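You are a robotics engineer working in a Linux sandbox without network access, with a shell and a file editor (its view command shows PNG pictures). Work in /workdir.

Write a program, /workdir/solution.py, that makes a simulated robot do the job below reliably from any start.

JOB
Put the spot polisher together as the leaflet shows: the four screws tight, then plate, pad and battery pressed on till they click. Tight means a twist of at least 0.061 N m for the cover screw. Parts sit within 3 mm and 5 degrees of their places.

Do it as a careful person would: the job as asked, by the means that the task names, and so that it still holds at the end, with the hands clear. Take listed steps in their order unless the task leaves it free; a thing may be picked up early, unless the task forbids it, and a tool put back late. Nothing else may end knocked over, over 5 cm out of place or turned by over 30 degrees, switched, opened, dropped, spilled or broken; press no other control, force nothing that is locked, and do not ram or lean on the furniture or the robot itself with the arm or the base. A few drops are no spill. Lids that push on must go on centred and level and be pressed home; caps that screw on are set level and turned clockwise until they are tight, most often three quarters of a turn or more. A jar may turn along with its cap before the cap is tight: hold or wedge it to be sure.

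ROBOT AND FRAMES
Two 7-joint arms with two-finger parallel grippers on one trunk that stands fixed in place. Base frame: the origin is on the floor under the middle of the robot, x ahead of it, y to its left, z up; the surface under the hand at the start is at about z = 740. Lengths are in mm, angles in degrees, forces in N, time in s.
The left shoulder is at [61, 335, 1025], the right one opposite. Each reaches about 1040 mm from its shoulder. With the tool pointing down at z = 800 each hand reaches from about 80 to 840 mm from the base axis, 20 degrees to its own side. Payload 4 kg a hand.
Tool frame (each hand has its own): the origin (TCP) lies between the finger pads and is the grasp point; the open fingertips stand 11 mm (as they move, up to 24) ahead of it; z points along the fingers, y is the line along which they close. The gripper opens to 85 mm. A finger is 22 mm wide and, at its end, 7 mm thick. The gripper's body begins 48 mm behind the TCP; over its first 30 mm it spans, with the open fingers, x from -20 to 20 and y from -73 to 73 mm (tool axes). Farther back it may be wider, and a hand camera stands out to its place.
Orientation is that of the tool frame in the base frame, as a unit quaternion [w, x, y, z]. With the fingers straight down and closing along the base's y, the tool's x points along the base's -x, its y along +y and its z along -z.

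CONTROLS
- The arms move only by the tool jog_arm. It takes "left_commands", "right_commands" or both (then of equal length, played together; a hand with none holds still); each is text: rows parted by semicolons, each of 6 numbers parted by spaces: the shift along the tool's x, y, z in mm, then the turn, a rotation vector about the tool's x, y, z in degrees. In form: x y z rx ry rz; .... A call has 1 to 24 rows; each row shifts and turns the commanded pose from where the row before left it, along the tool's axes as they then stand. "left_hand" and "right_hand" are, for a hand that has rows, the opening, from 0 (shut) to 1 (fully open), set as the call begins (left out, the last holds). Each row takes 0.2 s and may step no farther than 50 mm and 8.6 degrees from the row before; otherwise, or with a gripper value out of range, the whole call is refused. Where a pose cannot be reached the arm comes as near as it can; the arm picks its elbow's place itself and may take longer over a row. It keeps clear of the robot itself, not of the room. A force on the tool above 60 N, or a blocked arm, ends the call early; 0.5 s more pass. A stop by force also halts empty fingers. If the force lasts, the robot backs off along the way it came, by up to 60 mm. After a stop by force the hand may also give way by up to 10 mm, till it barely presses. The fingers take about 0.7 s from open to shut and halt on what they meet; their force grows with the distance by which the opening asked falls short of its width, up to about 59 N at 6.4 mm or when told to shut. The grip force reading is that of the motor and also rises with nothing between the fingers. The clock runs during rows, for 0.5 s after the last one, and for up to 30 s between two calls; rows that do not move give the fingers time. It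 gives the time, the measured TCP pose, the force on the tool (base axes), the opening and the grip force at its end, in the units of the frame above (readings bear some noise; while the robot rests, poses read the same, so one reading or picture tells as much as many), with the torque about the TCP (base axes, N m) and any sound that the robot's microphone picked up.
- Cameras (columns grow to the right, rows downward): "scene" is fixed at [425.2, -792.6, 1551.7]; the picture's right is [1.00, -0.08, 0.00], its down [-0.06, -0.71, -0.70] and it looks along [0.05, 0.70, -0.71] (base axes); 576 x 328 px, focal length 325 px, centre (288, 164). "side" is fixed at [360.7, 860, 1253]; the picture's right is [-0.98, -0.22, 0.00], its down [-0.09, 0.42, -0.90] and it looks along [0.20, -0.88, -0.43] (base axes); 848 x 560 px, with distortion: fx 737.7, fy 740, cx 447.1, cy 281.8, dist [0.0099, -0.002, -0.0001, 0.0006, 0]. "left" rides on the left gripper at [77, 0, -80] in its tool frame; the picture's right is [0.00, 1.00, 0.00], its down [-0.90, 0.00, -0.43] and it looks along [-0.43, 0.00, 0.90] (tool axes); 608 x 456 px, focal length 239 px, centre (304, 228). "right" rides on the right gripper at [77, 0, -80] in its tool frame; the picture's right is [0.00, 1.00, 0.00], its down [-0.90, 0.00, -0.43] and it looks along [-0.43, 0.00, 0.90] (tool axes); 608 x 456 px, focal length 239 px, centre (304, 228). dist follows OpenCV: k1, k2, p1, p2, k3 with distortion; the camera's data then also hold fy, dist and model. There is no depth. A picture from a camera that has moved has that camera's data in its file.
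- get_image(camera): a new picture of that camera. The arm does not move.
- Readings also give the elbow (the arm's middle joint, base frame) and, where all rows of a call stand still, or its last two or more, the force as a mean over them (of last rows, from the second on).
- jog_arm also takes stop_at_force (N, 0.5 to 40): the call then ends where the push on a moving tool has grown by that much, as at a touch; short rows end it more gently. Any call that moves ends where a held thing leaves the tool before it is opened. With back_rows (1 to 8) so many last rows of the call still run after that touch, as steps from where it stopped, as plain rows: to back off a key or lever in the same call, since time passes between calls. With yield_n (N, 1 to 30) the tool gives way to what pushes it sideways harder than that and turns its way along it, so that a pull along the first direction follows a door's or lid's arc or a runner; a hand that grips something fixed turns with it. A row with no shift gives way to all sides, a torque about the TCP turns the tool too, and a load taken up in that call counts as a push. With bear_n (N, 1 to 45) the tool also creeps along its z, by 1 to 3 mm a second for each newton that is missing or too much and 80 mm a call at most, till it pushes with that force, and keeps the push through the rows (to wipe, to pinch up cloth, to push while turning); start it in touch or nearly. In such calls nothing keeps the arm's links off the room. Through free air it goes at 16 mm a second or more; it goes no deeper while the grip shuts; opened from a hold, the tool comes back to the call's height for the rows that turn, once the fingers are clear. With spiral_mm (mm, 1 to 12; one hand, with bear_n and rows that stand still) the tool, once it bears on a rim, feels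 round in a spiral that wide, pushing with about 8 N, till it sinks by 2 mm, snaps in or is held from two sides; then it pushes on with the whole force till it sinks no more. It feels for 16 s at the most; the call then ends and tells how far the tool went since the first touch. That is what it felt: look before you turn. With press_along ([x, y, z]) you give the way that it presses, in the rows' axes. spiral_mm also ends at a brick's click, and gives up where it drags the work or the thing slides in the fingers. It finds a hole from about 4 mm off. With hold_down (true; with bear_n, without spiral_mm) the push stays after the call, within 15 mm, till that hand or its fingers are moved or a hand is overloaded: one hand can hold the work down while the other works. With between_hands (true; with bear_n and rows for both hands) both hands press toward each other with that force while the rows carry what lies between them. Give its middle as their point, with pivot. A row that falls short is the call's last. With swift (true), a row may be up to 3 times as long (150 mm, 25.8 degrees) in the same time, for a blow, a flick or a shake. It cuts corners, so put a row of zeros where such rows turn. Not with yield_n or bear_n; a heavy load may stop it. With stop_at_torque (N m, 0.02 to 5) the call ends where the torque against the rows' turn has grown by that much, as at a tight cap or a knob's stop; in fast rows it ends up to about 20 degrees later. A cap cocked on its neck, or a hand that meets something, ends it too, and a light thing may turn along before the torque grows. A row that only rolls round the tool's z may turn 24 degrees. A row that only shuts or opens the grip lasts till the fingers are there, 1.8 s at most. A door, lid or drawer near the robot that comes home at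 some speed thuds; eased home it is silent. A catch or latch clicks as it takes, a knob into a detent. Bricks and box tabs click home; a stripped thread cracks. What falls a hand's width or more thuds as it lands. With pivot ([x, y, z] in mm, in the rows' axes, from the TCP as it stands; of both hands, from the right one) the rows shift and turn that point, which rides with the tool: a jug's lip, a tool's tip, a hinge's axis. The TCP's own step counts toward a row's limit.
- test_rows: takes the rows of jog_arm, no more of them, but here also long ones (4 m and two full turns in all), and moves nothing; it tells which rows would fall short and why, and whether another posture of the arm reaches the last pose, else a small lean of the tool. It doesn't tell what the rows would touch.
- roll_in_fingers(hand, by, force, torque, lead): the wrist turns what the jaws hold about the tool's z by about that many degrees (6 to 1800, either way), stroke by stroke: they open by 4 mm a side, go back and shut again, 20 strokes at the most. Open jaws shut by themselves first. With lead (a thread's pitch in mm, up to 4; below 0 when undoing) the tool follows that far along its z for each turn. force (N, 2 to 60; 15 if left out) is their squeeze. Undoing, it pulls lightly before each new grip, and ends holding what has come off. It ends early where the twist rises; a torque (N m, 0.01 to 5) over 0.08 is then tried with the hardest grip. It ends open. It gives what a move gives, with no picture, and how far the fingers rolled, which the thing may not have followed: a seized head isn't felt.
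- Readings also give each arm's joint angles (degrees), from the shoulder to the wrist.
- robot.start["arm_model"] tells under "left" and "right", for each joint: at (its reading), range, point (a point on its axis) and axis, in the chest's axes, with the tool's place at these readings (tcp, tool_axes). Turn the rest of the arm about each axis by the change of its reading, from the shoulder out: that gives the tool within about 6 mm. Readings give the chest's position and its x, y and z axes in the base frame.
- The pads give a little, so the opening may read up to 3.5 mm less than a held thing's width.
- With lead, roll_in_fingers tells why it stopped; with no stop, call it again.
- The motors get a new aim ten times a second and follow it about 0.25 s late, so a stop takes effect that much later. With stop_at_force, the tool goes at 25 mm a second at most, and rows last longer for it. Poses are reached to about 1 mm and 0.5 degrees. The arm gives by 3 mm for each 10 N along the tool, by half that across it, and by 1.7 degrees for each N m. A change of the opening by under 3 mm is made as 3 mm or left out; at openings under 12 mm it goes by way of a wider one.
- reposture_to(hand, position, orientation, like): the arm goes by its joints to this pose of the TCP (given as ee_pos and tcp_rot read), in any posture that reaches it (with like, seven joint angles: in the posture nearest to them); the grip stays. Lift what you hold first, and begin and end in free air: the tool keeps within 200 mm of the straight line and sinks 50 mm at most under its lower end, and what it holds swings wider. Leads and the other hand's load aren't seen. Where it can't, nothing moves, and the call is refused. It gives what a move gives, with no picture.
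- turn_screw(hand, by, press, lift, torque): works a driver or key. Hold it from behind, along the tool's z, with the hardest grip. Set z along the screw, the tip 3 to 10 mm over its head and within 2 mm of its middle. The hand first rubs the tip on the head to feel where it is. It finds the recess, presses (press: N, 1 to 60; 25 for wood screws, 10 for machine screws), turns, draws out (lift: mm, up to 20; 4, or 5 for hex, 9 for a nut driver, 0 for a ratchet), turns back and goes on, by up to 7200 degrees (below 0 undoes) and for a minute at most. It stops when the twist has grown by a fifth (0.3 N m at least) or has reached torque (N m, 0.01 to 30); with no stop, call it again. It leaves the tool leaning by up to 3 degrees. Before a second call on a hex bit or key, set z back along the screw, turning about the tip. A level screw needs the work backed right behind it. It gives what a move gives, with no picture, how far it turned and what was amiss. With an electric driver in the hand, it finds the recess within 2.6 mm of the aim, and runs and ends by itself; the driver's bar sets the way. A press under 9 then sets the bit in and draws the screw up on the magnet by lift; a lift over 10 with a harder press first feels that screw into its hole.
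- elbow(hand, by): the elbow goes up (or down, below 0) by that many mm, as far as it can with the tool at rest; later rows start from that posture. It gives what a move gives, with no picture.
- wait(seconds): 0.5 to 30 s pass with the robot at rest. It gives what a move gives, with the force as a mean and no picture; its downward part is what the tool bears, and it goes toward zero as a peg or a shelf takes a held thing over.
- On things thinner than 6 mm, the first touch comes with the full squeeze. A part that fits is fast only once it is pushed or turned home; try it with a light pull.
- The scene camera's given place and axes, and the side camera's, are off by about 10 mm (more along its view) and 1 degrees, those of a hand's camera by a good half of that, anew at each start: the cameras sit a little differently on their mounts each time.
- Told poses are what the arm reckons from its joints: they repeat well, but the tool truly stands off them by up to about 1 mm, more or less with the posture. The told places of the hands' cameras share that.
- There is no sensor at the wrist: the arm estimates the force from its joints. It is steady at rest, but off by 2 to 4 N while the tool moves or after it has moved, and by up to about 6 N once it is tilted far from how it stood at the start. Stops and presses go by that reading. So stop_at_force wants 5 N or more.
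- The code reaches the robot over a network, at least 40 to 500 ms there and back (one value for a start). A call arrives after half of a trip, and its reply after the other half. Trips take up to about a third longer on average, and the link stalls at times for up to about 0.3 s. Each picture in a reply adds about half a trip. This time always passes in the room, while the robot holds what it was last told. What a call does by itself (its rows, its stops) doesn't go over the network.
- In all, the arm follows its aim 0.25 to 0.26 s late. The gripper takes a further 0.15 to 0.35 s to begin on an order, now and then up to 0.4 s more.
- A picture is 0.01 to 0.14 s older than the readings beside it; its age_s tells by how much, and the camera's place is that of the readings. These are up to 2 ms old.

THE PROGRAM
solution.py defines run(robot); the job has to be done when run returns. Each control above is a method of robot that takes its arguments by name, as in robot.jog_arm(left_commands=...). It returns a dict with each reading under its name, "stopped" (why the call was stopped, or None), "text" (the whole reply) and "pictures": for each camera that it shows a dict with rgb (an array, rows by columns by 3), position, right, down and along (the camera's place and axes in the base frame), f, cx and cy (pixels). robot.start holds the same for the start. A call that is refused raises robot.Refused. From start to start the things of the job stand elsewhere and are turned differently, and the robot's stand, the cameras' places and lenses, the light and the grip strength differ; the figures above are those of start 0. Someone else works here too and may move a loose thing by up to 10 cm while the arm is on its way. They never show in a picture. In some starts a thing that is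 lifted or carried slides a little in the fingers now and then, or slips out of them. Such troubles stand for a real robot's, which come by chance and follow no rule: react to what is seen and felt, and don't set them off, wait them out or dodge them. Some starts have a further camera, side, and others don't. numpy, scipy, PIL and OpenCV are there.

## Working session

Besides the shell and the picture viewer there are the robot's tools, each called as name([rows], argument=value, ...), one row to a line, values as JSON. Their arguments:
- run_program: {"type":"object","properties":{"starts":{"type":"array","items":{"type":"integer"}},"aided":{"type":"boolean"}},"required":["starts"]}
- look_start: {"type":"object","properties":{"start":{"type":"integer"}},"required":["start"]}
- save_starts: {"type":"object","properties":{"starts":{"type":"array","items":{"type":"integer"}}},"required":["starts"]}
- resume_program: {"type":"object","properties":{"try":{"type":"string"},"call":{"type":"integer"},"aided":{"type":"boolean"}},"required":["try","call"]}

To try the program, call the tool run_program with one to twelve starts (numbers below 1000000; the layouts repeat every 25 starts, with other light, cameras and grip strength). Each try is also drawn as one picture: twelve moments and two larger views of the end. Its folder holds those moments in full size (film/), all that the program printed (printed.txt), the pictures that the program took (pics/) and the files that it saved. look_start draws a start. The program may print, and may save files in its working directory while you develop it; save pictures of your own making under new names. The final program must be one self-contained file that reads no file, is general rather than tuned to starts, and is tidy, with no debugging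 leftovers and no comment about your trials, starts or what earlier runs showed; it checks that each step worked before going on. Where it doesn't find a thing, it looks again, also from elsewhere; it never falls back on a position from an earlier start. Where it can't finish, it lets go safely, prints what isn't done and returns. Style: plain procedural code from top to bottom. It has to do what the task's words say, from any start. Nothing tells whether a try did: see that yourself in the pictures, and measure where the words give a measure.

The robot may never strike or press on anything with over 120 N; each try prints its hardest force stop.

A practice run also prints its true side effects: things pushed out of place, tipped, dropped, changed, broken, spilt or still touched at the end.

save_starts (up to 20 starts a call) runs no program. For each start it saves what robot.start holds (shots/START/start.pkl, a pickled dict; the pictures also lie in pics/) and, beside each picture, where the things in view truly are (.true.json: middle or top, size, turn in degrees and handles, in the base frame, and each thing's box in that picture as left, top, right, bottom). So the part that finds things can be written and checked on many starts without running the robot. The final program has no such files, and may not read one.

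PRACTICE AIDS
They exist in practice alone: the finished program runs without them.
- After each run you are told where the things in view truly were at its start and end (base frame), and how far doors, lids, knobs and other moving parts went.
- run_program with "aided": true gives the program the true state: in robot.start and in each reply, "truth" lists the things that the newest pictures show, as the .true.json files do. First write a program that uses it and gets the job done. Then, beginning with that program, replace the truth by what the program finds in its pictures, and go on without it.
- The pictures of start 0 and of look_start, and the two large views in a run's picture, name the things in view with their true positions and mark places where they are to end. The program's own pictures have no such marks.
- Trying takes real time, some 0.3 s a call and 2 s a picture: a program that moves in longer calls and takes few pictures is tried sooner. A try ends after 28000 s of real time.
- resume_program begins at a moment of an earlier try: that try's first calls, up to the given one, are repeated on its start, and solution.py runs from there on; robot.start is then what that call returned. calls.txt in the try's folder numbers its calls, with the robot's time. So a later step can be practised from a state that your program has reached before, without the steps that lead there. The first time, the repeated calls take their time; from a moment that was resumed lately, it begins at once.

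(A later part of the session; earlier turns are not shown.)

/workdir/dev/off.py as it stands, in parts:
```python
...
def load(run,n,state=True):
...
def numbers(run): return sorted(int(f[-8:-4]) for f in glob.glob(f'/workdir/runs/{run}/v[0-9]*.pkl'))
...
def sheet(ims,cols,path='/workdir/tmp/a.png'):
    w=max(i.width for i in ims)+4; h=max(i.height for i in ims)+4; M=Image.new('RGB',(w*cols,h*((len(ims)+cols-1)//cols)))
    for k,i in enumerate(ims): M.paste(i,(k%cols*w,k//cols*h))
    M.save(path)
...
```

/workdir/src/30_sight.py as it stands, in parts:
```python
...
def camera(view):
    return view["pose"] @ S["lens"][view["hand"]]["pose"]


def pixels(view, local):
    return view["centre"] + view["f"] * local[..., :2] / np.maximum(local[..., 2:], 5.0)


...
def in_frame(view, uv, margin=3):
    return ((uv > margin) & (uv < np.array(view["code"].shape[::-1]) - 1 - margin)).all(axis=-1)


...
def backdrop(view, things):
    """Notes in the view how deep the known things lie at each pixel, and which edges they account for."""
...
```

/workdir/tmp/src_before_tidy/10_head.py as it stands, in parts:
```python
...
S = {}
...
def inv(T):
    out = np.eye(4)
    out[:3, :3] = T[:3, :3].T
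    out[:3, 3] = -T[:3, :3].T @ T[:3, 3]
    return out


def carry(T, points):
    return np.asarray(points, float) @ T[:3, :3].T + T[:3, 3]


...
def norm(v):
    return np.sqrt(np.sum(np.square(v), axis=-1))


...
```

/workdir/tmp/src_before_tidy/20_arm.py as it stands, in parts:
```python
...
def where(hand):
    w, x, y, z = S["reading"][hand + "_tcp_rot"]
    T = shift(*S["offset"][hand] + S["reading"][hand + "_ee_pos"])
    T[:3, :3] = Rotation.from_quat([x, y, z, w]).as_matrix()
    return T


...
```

View /workdir/tmp/a.png

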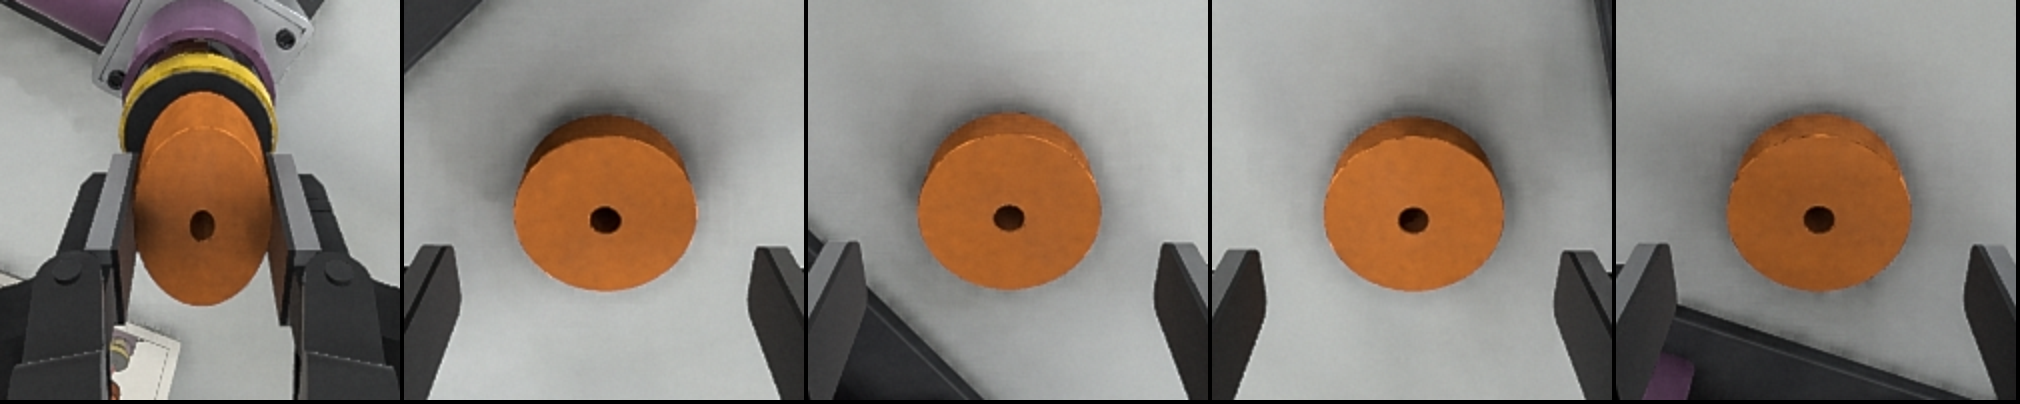

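View /workdir/runs/037_start147/film.png

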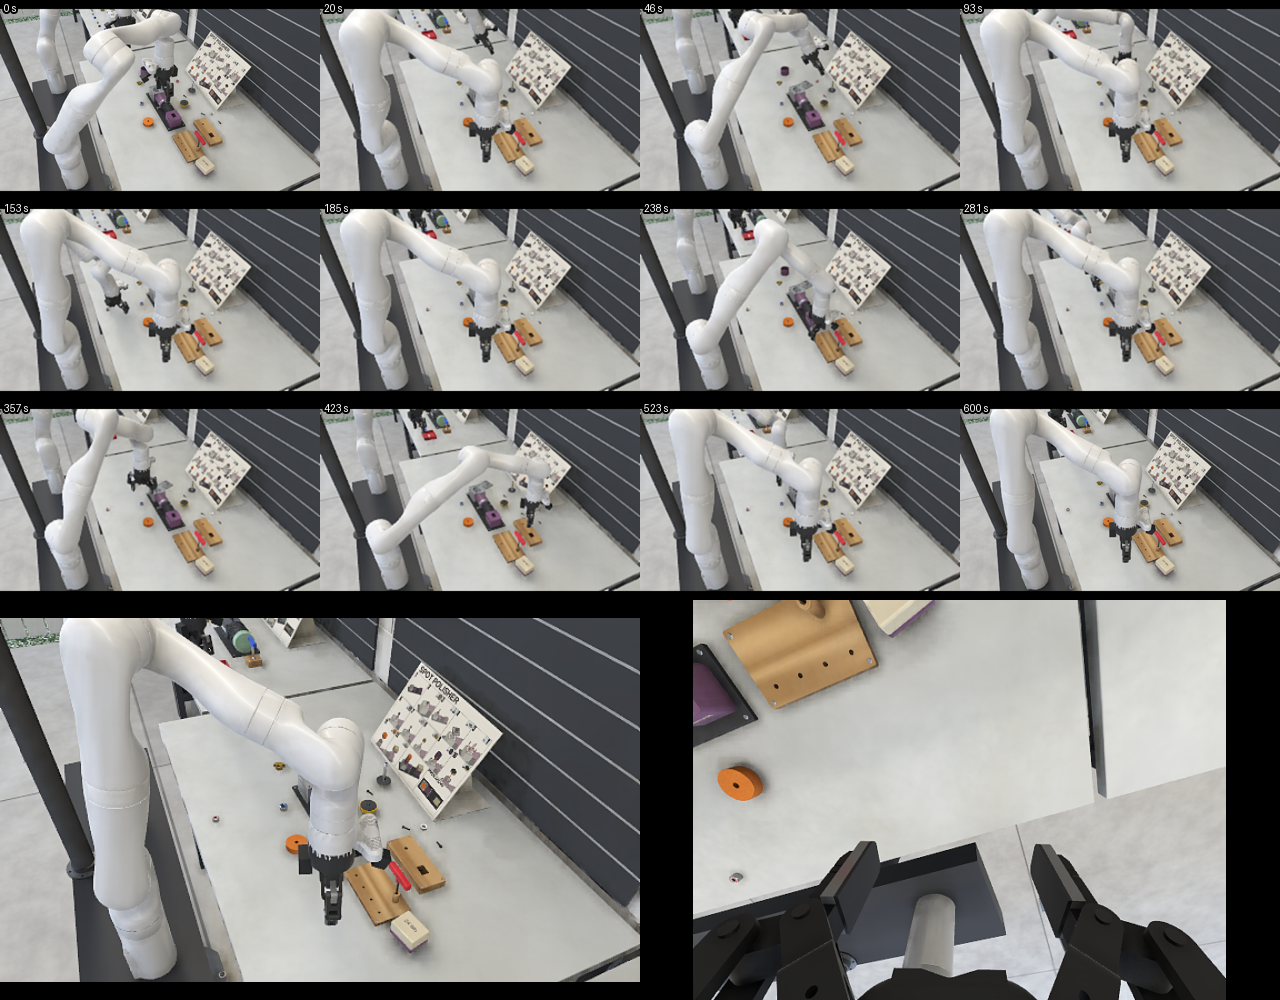

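```bash
cd /workdir; cat > tmp/top.py <<'EOF'
exec(open('dev/off.py').read())
ims=[]
for run in ('037_start147','037_start130','037_start134','037_start137'):
    N=numbers(run); N=N[12:24+30] if run.endswith('147') else N[:12]
    X,Y=np.meshgrid(np.arange(1150,150,-2.5),np.arange(800,-800,-2.5),indexing='ij'); P=np.dstack([X,Y,np.full(X.shape,740.)])
    best=np.full(X.shape,1e9); out=np.zeros((*X.shape,3),np.uint8)
    L=load(run,numbers(run)[14]); lens=S['lens']
    for n in N:
        v=load(run,n); S['lens']=lens; backdrop(v,[]); loc=carry(inv(camera(v)),P); uv=pixels(v,loc); ok=in_frame(v,uv)&(loc[...,2]>30)
        u=np.where(ok[...,None],uv,0).round().astype(int); ok&=(v['depth'][u[...,1],u[...,0]]>0)&(u[...,1]<400)
        d=np.where(ok,norm(P[...,:2]-camera(v)[:2,3]),1e9); m=d<best; best[m]=d[m]; out[m]=v['rgb'][u[...,1],u[...,0]][m]
    im=Image.fromarray(out); dr=ImageDraw.Draw(im)
    f=lambda x,y:((800-y)/2.5,(1150-x)/2.5)
    dr.rectangle([*f(960,540),*f(320,-540)],outline=(255,0,0))
    for x in (200,250,1000,1050): dr.line([*f(x,30),*f(x,-30)],fill=(0,0,255)); dr.text(f(x+12,-35),str(x),fill=(0,0,255))
    for y in (600,700,-600,-700): dr.line([*f(620,y),*f(680,y)],fill=(0,0,255))
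    ims.append(im)
sheet(ims,2)
EOF
python3 tmp/top.py
```

```text
(no output)
```

View /workdir/tmp/a.png

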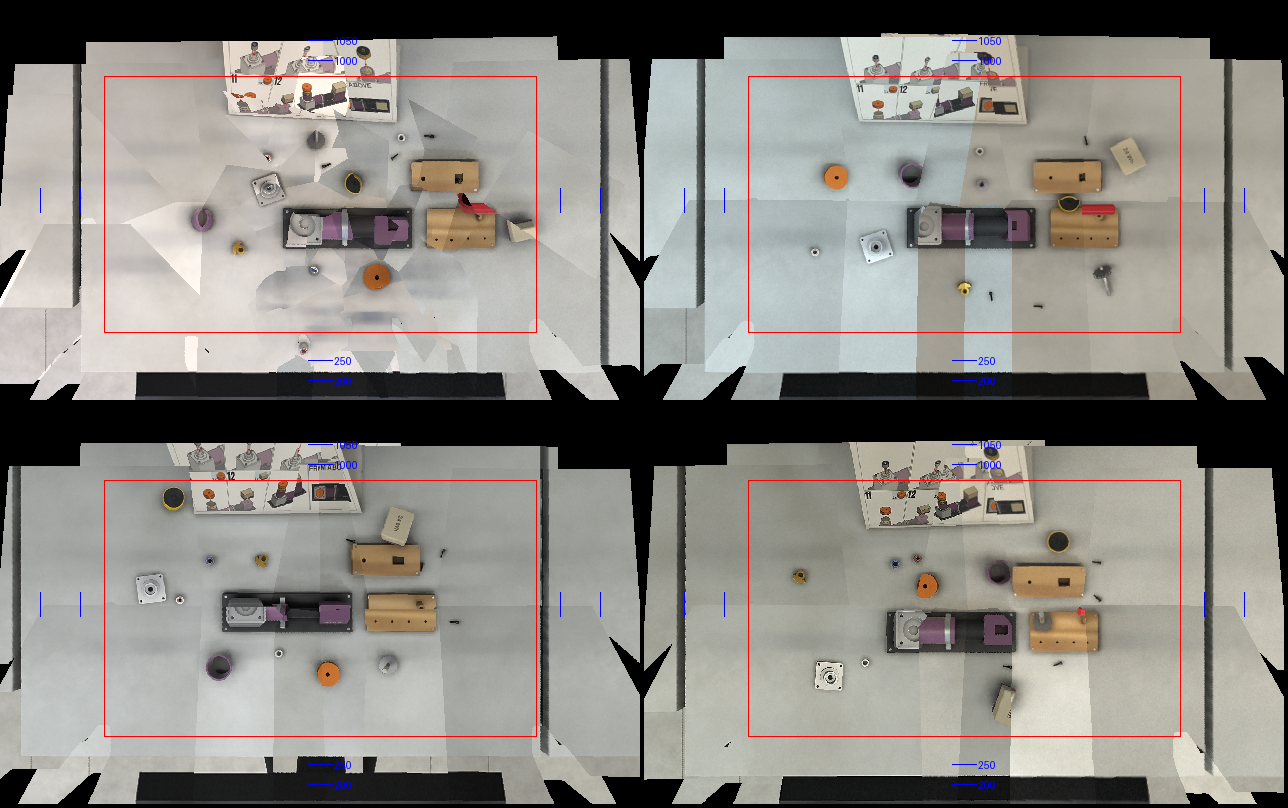

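```bash
cd /workdir && ls && wc -l src/*
```

```text
dev
pics
runs
shots
solution.py
src
start0
tmp
   90 src/10_head.py
  254 src/15_shapes.py
  115 src/20_arm.py
  360 src/30_sight.py
  100 src/40_survey.py
  223 src/45_ways.py
  237 src/50_plan.py
  398 src/60_work.py
 1777 total
```

```bash
cd /workdir && cat src/10_head.py src/15_shapes.py src/20_arm.py
```

```text
"""Assembles the spot polisher. Lengths are in mm, angles in degrees, poses are 4 x 4 matrices."""
import contextlib
import functools
import itertools

import cv2
import numpy as np
from scipy.spatial.transform import Rotation

HANDS = ("left", "right")
SIDE = {"left": 1, "right": -1}
UP = np.array([0.0, 0.0, 1.0])
DOWN = np.diag([-1.0, 1.0, -1.0, 1.0])
WRIST = 309.5  # from the wrist joint to the TCP
S = {}


class Trouble(Exception):
    """A step did not work out, but may be tried again."""


class Lost(Exception):
    """The job cannot go on."""


# ---------------------------------------------------------------- poses

def shift(x=0.0, y=0.0, z=0.0):
    T = np.eye(4)
    T[:3, 3] = x, y, z
    return T


def turn(x=0.0, y=0.0, z=0.0):
    T = np.eye(4)
    T[:3, :3] = cv2.Rodrigues(np.radians([x, y, z], dtype=float))[0]
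    return T


def nudge(step):
    return shift(*step[:3]) @ turn(*step[3:])


def inv(T):
    out = np.eye(4)
    out[:3, :3] = T[:3, :3].T
    out[:3, 3] = -T[:3, :3].T @ T[:3, 3]
    return out


def carry(T, points):
    return np.asarray(points, float) @ T[:3, :3].T + T[:3, 3]


def rotvec(T):
    return Rotation.from_matrix(T[:3, :3]).as_rotvec(degrees=True)


def norm(v):
    return np.sqrt(np.sum(np.square(v), axis=-1))


def unit(v):
    return v / (norm(v)[..., None] + 1e-9)


def wrap(angle, period=360.0):
    return (angle + period / 2) % period - period / 2


def heading(v):
    return np.degrees(np.arctan2(v[1], v[0]))


def angle_between(a, b):
    return np.degrees(np.arccos(np.clip(unit(a) @ unit(b), -1, 1)))


def swing(a, b):
    """The shortest turn that takes direction a to direction b."""
    return turn(*(unit(np.cross(a, b)) * angle_between(a, b)))


def apart(A, B):
    return norm(A[:3, 3] - B[:3, 3]), norm(rotvec(inv(A) @ B))


def tool_pose(place, yaw, lean=0.0):
    """Fingers down, camera on the side that yaw names, fingers leaning toward that side by lean."""
    return shift(*place) @ turn(z=yaw) @ turn(y=-lean) @ turn(z=180) @ DOWN


# ---------------------------------------------------------------- shapes

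PAINTS = {  # log red/green, log blue/green and log brightness against the table, and the spread of the last
    "steel": (0.0, 0.01, -0.3, 0.7), "black": (0.0, 0.0, -1.6, 0.95), "paper": (0.02, -0.04, 0.0, 0.3),
    "red": (0.42, 0.02, -0.5, 0.6), "blue": (-0.06, 0.33, -0.4, 0.6), "yellow": (0.15, -0.65, -0.5, 0.55),
    "brass": (0.16, -0.5, -0.45, 0.55), "orange": (0.53, -0.7, -0.55, 0.45), "purple": (0.25, 0.21, -0.85, 0.7),
    "beige": (0.05, -0.12, -0.2, 0.4), "wood": (0.2, -0.31, -0.4, 0.4)}


def box(paint, low, high, hx, hy, x=0.0, y=0.0, corner=0.5, rough=False, step=2.0):
    """An upright prism. A rough one only stands in for a shape whose edges lie elsewhere."""
    return dict(paint=list(PAINTS).index(paint), low=low, high=high, half=np.array([hx, hy]), middle=np.array([x, y]),
                corner=corner, rough=rough, step=step, hole=False)


def disc(paint, low, high, radius, x=0.0, y=0.0, **options):
    return box(paint, low, high, radius, radius, x, y, radius, **options)


def hole(prism):
    """Cuts the prism out, and all above it; one that begins at height 0 goes right through."""
    return dict(prism, hole=True)


def prism_gap(prism, x, y, z):
    (hx, hy), corner = prism["half"].tolist(), prism["corner"]
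    u = np.abs(x - float(prism["middle"][0])) - (hx - corner)
    v = np.abs(y - float(prism["middle"][1])) - (hy - corner)
    side = np.sqrt(np.maximum(u, 0) ** 2 + np.maximum(v, 0) ** 2) + np.minimum(np.maximum(u, v), 0) - corner
    if prism["hole"] and prism["low"] == 0:
        return side
    lid = prism["low"] - z if prism["hole"] else np.maximum(prism["low"] - z, z - prism["high"])
    return np.sqrt(np.maximum(side, 0) ** 2 + np.maximum(lid, 0) ** 2) + np.minimum(np.maximum(side, lid), 0)


def solid_gap(prisms, points):
    """Signed distance of the points from the solid."""
    x, y, z = np.ascontiguousarray(points.T, dtype=np.float32)
    gaps = np.full(len(points), 1e3, np.float32)
    for prism in prisms:
        own = prism_gap(prism, x, y, z)
        gaps = np.maximum(gaps, -own) if prism["hole"] else np.minimum(gaps, own)
    return gaps


def owner(prisms, points):
    """The last prism on whose surface each point lies, or -1 off the solid's surface."""
    touched = np.array([np.abs(prism_gap(prism, *points.T)) < 0.1 for prism in prisms])
    last = len(prisms) - 1 - np.argmax(touched[::-1], axis=0)
    return np.where(np.abs(solid_gap(prisms, points)) < 0.1, last, -1)


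def extreme(prism, normals):
    """The points of a prism's outline that lie farthest along the normals."""
    return prism["middle"] + np.sign(normals) * (prism["half"] - prism["corner"]) + prism["corner"] * normals


def outline(prism):
    """Evenly spaced points round a prism, and their tangents."""
    angles = np.radians(np.arange(2.5, 363, 5))
    loop = extreme(prism, np.c_[np.cos(angles), np.sin(angles)])
    length = np.r_[0, np.cumsum(norm(np.diff(loop, axis=0)))]
    marks = np.linspace(0, length[-1], max(16, int(length[-1] / prism["step"])), endpoint=False)
    here, ahead, behind = (np.stack([np.interp((marks + lead) % length[-1], length, c) for c in loop.T], axis=1)
                           for lead in (0, 0.3, -0.3))
    return here, unit(ahead - behind)


def lift(points, z):
    return np.c_[points, np.full(len(points), z)]


def levels(low, high, step):
    return np.linspace(low, high, int((high - low) / step) + 2)


def build(prisms, cues=(), turns=24, lies=(0,), **facts):
    """A shape: its prisms, points on its skin and on its creases, and what else is known of it.

    cues: the paints by which it is found; turns: how often it looks the same in a turn; lies: its usual tilts on a table;
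    seat, places: where it belongs on the body; drops: from how far above that it may be let go;
    entry: under what height above its seat it has gone in; thread, click: how far it sinks when screwed in or pressed home;
    press: the opening and the height at which the fingertips press it; soft: the opening at which it is held.
    """
    skin, creases = [], [np.zeros((0, 6))]
    for prism in prisms:
        loop, tangents = outline(prism)
        grid = np.stack(np.meshgrid(*(levels(m - h, m + h, prism["step"])
                                      for m, h in zip(prism["middle"], prism["half"]))), axis=-1).reshape(-1, 2)
        grid = grid[prism_gap(prism, *grid.T, prism["low"]) < 0.01]
        skin += [lift(loop, z) for z in levels(prism["low"], prism["high"], prism["step"])]
        for z in prism["low"], prism["high"]:
            skin.append(lift(grid, z))
            if not prism["rough"]:
                creases.append(np.c_[lift(loop, z), lift(tangents, 0)])
    skin, creases = np.vstack(skin), np.vstack(creases)
    owners = owner(prisms, skin)
    skin, owners = skin[owners >= 0], owners[owners >= 0]
    paints = np.array([prism["paint"] for prism in prisms] + [-1])
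    across = 0.5 * np.cross(creases[:, 3:], UP)
    outer, here, inner = (paints[owner(prisms, creases[:, :3] + k * across)] for k in (1, 0, -1))
    low, high = skin.min(axis=0), skin.max(axis=0)
    return dict(facts, cues=cues, turns=turns, lies=lies, prisms=prisms, skin=skin, owners=owners, paints=paints[owners],
                middle=(low + high) / 2, size=high - low, creases=creases[(here >= 0) & ((outer != inner) | (outer < 0))],
                bounds=box("steel", low[2], high[2], *(high - low)[:2] / 2, *(high + low)[:2] / 2))


def gap(thing, points, near=12.0):
    """Signed distance of the points from a thing; beyond near it is only a lower bound."""
    local = carry(inv(thing["pose"]), points)
    gaps = solid_gap([thing["shape"]["bounds"]], local)
    close = gaps < near
    if close.any():
        gaps[close] = solid_gap(thing["shape"]["prisms"], local[close])
    return gaps


def hidden(points, eye, things):
    """Which points the things hide from the eye."""
    blocked = np.zeros(len(points), bool)
    for thing in things:
        shape, T = thing["shape"], inv(thing["pose"])
        starts, rays = carry(T, points), carry(T, eye) - carry(T, points)
        ways = unit(rays) + 1e-9
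        walls = (shape["middle"] + np.array([-0.5, 0.5])[:, None, None] * shape["size"] - starts) / ways
        enter, leave = np.maximum(walls.min(axis=0).max(axis=1), 1), np.minimum(walls.max(axis=0).min(axis=1), norm(rays) - 45)
        crossing = np.flatnonzero((enter < leave) & ~blocked)
        if len(crossing):
            shares = np.linspace(enter[crossing], leave[crossing], 30).T
            probes = starts[crossing, None] + shares[..., None] * ways[crossing, None]
            blocked[crossing] = (solid_gap(shape["prisms"], probes.reshape(-1, 3)).reshape(-1, 30) < -0.25).any(axis=1)
    return blocked


def edges(shape, eye):
    """Points and tangents of a shape's creases and of the sides that the eye sees edge-on."""
    found = [shape["creases"]]
    for prism in shape["prisms"]:
        if prism["hole"] or prism["rough"] or prism_gap(prism, eye[0], eye[1], prism["low"]) < 3:
            continue
        for sign in 1, -1:
            place = prism["middle"]
            for _ in range(3):
                place = extreme(prism, sign * unit(np.array([eye[1] - place[1], place[0] - eye[0]])))
            found.append([[*place, z, 0, 0, 1] for z in levels(prism["low"], prism["high"], prism["step"])])
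    found = np.vstack(found)
    return found[np.abs(solid_gap(shape["prisms"], found[:, :3])) < 0.1]


def tip_reach(width):
    """How far the fingertips stand ahead of the TCP at an opening."""
    return float(np.sqrt(57.15 ** 2 - (width / 2 - 5.87) ** 2) - 32.84)


@functools.lru_cache(None)
def gripper(width):
    h, tip = width / 2, tip_reach(width)
    prisms = [box("black", -95, -48, 20, 62 + width / 8, rough=True, step=8), disc("black", -128, -78, 39, rough=True, step=9),
              box("black", -120, -79, 13, 16, -40, rough=True, step=8), box("black", -125, -78, 20, 17, 82, rough=True, step=8),
              box("black", -175, -126, 66, 46, 19, rough=True, step=12), disc("black", -370, -175, 50, rough=True, step=18)]
    for side in 1, -1:
        prisms += [box("black", -50, tip - 37.5, 15, 16, 0, side * (h + 16), rough=True, step=6),
                   box("black", tip - 37.5, tip - 14, 8, 3, 0, side * (h + 10), rough=True, step=3.5),
                   box("black", tip - 14, tip - 7, 6, 1.5, 0, side * (h + 8.5), rough=True, step=3.5),
                   box("black", tip - 37.5, tip - 1.5, 11, 3.5, 0, side * (h + 3.5), rough=True, step=3.5),
                   box("black", tip - 1.5, tip, 9.5, 3.5, 0, side * (h + 3.5), rough=True, step=3.5)]
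    return build(prisms)


def fingers(tool, width):
    """The two finger pads as the camera sees them, with their rounded ends."""
    half = width / 2 + 0.25
    pads = [box("black", z, z + 7, 11, 18.75, 0, tip_reach(width) - 18.75, corner=3.4, step=1.5) for z in (half, -half - 7)]
    return dict(shape=build(pads), pose=tool @ turn(x=90))


def bearing(colour, radius, height, band, bore):
    return [disc("steel", 0, height, radius), disc(colour, 0, height, band[1]), disc("steel", 0, height, band[0]),
            hole(disc("steel", 0, height, bore))]


def corners(x, y):
    return [(x, y), (-x, y), (-x, -y), (x, -y)]


def grip(width, low, high, heights, spins=range(0, 360, 15), offset=0.0):
    """Where the fingers may close: on a stretch of the part's height, from the given sides."""
    return dict(width=width, low=low, high=high, heights=heights, spins=list(spins), offset=offset)


SCREW_PLACES = corners(27, 27)
SHAPES = {
    "body": build(
        [box("black", 0, 4, 50, 162, y=-107, corner=3), box("purple", 4, 64, 30, 44, y=-81, rough=True),
         box("black", 4, 58, 25, 31, y=-155, rough=True), box("steel", 4, 22, 42, 6, y=-108, rough=True),
         box("purple", 8, 56, 31, 35, y=-220, corner=6), hole(box("black", 36, 56, 9.3, 13.3, y=-220)),
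         box("steel", 8, 66, 38, 38, corner=6), hole(box("steel", 63, 66, 34.4, 34.4, corner=3)), hole(disc("steel", 49, 63, 24)),
         hole(disc("steel", 42, 49, 9.8)), *(hole(disc("black", 45, 63, 2.6, *at)) for at in SCREW_PLACES)],
        ["purple"], turns=1),
    "key stand": build(
        [box("wood", 0, 11, 48, 85, corner=3), disc("wood", 11, 40, 8, 25, -45), disc("black", 40, 95, 2.2, 25, -45),
         box("red", 95, 110, 7.5, 39.5, 25, -45, corner=4),
         *(hole(disc("black", 0, 11, 2.7, -25, y)) for y in (-60, -20, 20, 60))],
        ["wood"], turns=1),
    "block": build(
        [box("wood", 0, 22, 36, 85, corner=3), hole(disc("black", 3, 22, 4.3, y=45)), hole(box("wood", 3, 22, 9.6, 13.6, y=-35))],
        ["wood"], turns=1),
    "leaflet": build([box("paper", 0, 300, 1.5, 210, step=3)], ["paper"], turns=1, lies=[30], printed=True),
    "red bearing": build(
        bearing("red", 9.4, 11.8, (5.5, 8.3), 4.2), ["red"], reversible=True,
        seat=shift(z=42), drops=[2, 3.5], grips=[grip(19, 0, 11.5, [7.5])]),
    "spindle": build(
        [disc("steel", 0, 9, 3.9), disc("steel", 9, 16, 21.4), disc("steel", 16, 79, 4.9)], ["steel"], lies=[0, 30, 105],
        seat=shift(z=45), grips=[grip(10, 17, 78, [45, 65])]),
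    "cover": build(
        [box("steel", 0, 6, 33.5, 33.5, corner=3), disc("steel", 6, 8.5, 23.5), disc("steel", 8.5, 21.3, 15.4),
         hole(disc("steel", 15, 21.3, 11.6)), hole(disc("steel", 0, 15, 5.7)),
         *(hole(disc("steel", 0, 6, 2.7, *at)) for at in SCREW_PLACES)],
        ["steel"], turns=4, seat=shift(z=63), grips=[grip(31, 9, 21, [15]), grip(67, 0, 6, [3], range(0, 360, 90))]),
    "screw": build(
        [disc("black", 0, 18, 2.4, step=1.2), disc("black", 18, 23, 4.1, step=1.2), hole(disc("black", 20, 23, 2.2, step=1.2))],
        ["black"], lies=[84, 84, 0], seat=shift(z=56), places=SCREW_PLACES, thread=5, drops=[4, 6], entry=8.5,
        grips=[grip(8.5, 18, 23, [20.5]), grip(5, 1, 5, [3])]),
    "blue bearing": build(
        bearing("blue", 10.9, 13.8, (6.6, 9.5), 5.2), ["blue"], reversible=True,
        seat=shift(z=78), drops=[1.5, 3], grips=[grip(22, 0, 13.5, [8.5])]),
    "spacer": build(
        [disc("steel", 0, 9, 8.9), hole(disc("steel", 0, 9, 5.2))], ["steel"], reversible=True,
        seat=shift(z=92), grips=[grip(18, 0, 9, [4.5])]),
    "counterweight": build(
        [disc("brass", 0, 11.8, 19.8), hole(box("brass", 0, 11.8, 16, 24, -8)), disc("brass", 0, 11.8, 10.8),
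         hole(disc("brass", 0, 11.8, 5.4))],
        ["brass"], turns=1, reversible=True, seat=shift(z=101) @ turn(z=-90),
        grips=[grip(31, 0, 11.8, [6], range(-120, -59, 15), 4.5), grip(31, 0, 11.8, [6], range(60, 121, 15), -4.5)]),
    "shroud": build(
        [disc("purple", 0, 42, 27.9), hole(disc("purple", 0, 42, 24))], ["purple"], reversible=True,
        seat=shift(z=69), grips=[grip(56, 0, 42, [28])]),
    "plate": build(
        [disc("black", 0, 13.5, 10), disc("yellow", 13.5, 22.5, 24.7), disc("black", 22.5, 23.7, 23.1),
         disc("black", 23.7, 31, 2.7)],
        ["yellow"], seat=shift(z=114), entry=5, click=1, press=(13, 23.7),
        grips=[grip(50, 13.5, 22.5, [18]), grip(5.6, 24, 31, [28])]),
    "pad": build(
        [disc("steel", 0, 3, 25.3), disc("orange", 3, 5.6, 26.5, rough=True), disc("orange", 5.6, 21.6, 27.9),
         hole(disc("black", 0, 21.6, 4.4))],
        ["orange"], seat=shift(z=137), click=2, press=(0, 21.6), soft=32, grips=[grip(56, 0, 21.6, [11])]),
    "battery": build(
        [box("black", 0, 19.5, 9, 13), box("purple", 19.5, 31.5, 25.3, 33.2, corner=2),
         box("beige", 31.5, 57.6, 25.3, 33.2, corner=3), box("beige", 57.6, 59, 23.5, 31.5, corner=3, rough=True)],
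        ["purple", "beige"], turns=2, seat=shift(0, -220, 39), click=12, tippy=True, press=(0, 59),
        grips=[grip(51, 20, 57, [44], (90, 270)), grip(66.5, 20, 57, [44], (0, 180))]),
}


# ---------------------------------------------------------------- arms

def posture(hand, T):
    """Shoulder-to-wrist distance, forearm roll, wrist bend and hand roll with the elbow up."""
    z = T[:3, 2]
    span = T[:3, 3] - WRIST * z - S["shoulder"][hand]
    reach = norm(span)
    along = min((reach ** 2 + 420.8 ** 2 - 314.3 ** 2) / (2 * reach), 420.0)
    hinge = unit(np.cross(UP, span))
    elbow = (along * span + np.sqrt(420.8 ** 2 - along ** 2) * np.cross(span, hinge)) / reach
    forearm = unit(span - elbow)
    bend_axis = unit(np.cross(forearm, z))
    roll = heading([bend_axis @ -T[:3, 1], bend_axis @ -T[:3, 0]])
    return reach, angle_between(hinge, bend_axis), angle_between(forearm, z), roll


def strain(hand, T):
    """How awkward a pose is for an arm; infinite where it is out of reach."""
    reach, forearm_roll, bend, roll = posture(hand, T)
    wrist = T[:3, 3] - WRIST * T[:3, 2]
    if not (330 < reach < 724 and forearm_roll < 100 and 22 < bend < 111 and wrist[0] > 230):
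        return np.inf
    return (roll / 150) ** 4 + (forearm_roll / 100) ** 2 + max(0, reach - 680) / 60 + max(0, 34 - bend) / 12


def call(name, **args):
    try:
        reply = getattr(S["robot"], name)(**args)
    except S["robot"].Refused as refusal:
        raise Trouble("a move was refused: %s" % refusal)
    S["reading"].update({k: v for k, v in reply.items() if k.startswith(HANDS)})
    S["clicked"] |= "snap" in str(reply.get("heard"))
    return reply


def where(hand):
    w, x, y, z = S["reading"][hand + "_tcp_rot"]
    T = shift(*S["offset"][hand] + S["reading"][hand + "_ee_pos"])
    T[:3, :3] = Rotation.from_quat([x, y, z, w]).as_matrix()
    return T


def opening(hand):
    return S["reading"][hand + "_grip_width"]


def jog(hand, poses, width=None, **options):
    """Plays the poses as rows. Gives the last reply; it is marked as stopped if the arm fell short."""
    for first in range(0, len(poses), 24):
        stops = [S["aim"][hand], *poses[first:first + 24]]
        steps = [inv(A) @ B for A, B in zip(stops, stops[1:])]
        args = {hand + "_commands": "; ".join(" ".join("%.3f" % v for v in (*T[:3, 3], *rotvec(T))) for T in steps), **options}
        if width is not None and first == 0:
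            args[hand + "_hand"] = float(np.clip(width / 85, 0, 1))
        reply = call("jog_arm", **args)
        S["aim"][hand] = stops[-1]
        if reply["stopped"] or "out of reach" in reply["text"]:
            S["aim"][hand] = where(hand)
            return dict(reply, stopped=reply["stopped"] or "out of reach")
    return reply


def stay(hand, width=None, rows=1, **options):
    return jog(hand, [S["aim"][hand]] * rows, width, **options)


def resync(hand, T):
    """In free air, brings the reckoned aim back to the pose at which the tool is found."""
    off, twist = apart(T, S["aim"][hand])
    aim = T.copy() if twist > 0.4 else S["aim"][hand].copy()
    aim[:3, 3] = T[:3, 3] if off > 1 else (T[:3, 3] + S["aim"][hand][:3, 3]) / 2
    S["aim"][hand] = aim


def between(A, B, stride=45.0, extra=0.0, upright=0.0):
    """Poses along the straight way from A to B. extra adds whole turns about the vertical; upright lessens the lean midway."""
    leans = [rotvec(swing(-UP, T[:3, 2])) for T in (A, B)]
    yaws = [heading((turn(*-lean) @ T)[:3, 0]) for lean, T in zip(leans, (A, B))]
    spin = wrap(yaws[1] - yaws[0]) + extra
    tipping = norm(leans[1] - leans[0]) + upright * (norm(leans[0]) + norm(leans[1]))
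    count = int(max(norm(B[:3, 3] - A[:3, 3]) / stride, (tipping + abs(spin)) / 8.3)) + 1
    return [shift(*A[:3, 3] + t * (B[:3, 3] - A[:3, 3]))
            @ turn(*(leans[0] + t * (leans[1] - leans[0])) * (1 - upright * np.sin(np.pi * t) ** 0.5))
            @ turn(z=yaws[0] + t * spin + 180) @ DOWN for t in np.arange(1, count + 1) / count]


def way(hand, A, B):
    """The way from A to B on which the wrist does not pass through straight, nor the hand roll past its stop."""
    least = min(20, posture(hand, A)[2] - 3)
    for upright in 0, 0.5, 1:
        poses = between(A, B, 40, 0, upright)
        _, forearm_rolls, bends, rolls = np.array([posture(hand, T) for T in poses]).T
        if bends.min() > least and forearm_rolls.max() < 120:
            break
    rolled = np.unwrap([SIDE[hand] * S["reading"][hand + "_joint angles"][6], *rolls], period=360)
    return between(A, B, 40, 360 * round((rolled[-1] - rolls[-1]) / 360), upright)


def joint_pose(hand, angles):
    """The tool's pose at these joint angles."""
    start = S["robot"].start
    model, T, tool = start["arm_model"][hand], shift(*start["chest position"]), shift(*start["arm_model"][hand]["tcp"])
    T[:3, :3], tool[:3, :3] = np.transpose(start["chest axes"]), np.transpose(model["tool_axes"])
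    for point, axis, change in zip(model["point"], model["axis"], angles - model["at"]):
        T = T @ shift(*point) @ turn(*change * np.array(axis)) @ inv(shift(*point))
    return T @ tool


def move(hand, targets, stride=45.0, width=None, rests=0, **options):
    """Goes through the targets on straight ways, and rests there for some rows. Gives the reply."""
    stops = [S["aim"][hand], *targets]
    poses = [T for A, B in zip(stops, stops[1:]) for T in between(A, B, stride)]
    return jog(hand, poses + poses[-1:] * rests, width, **options)
```

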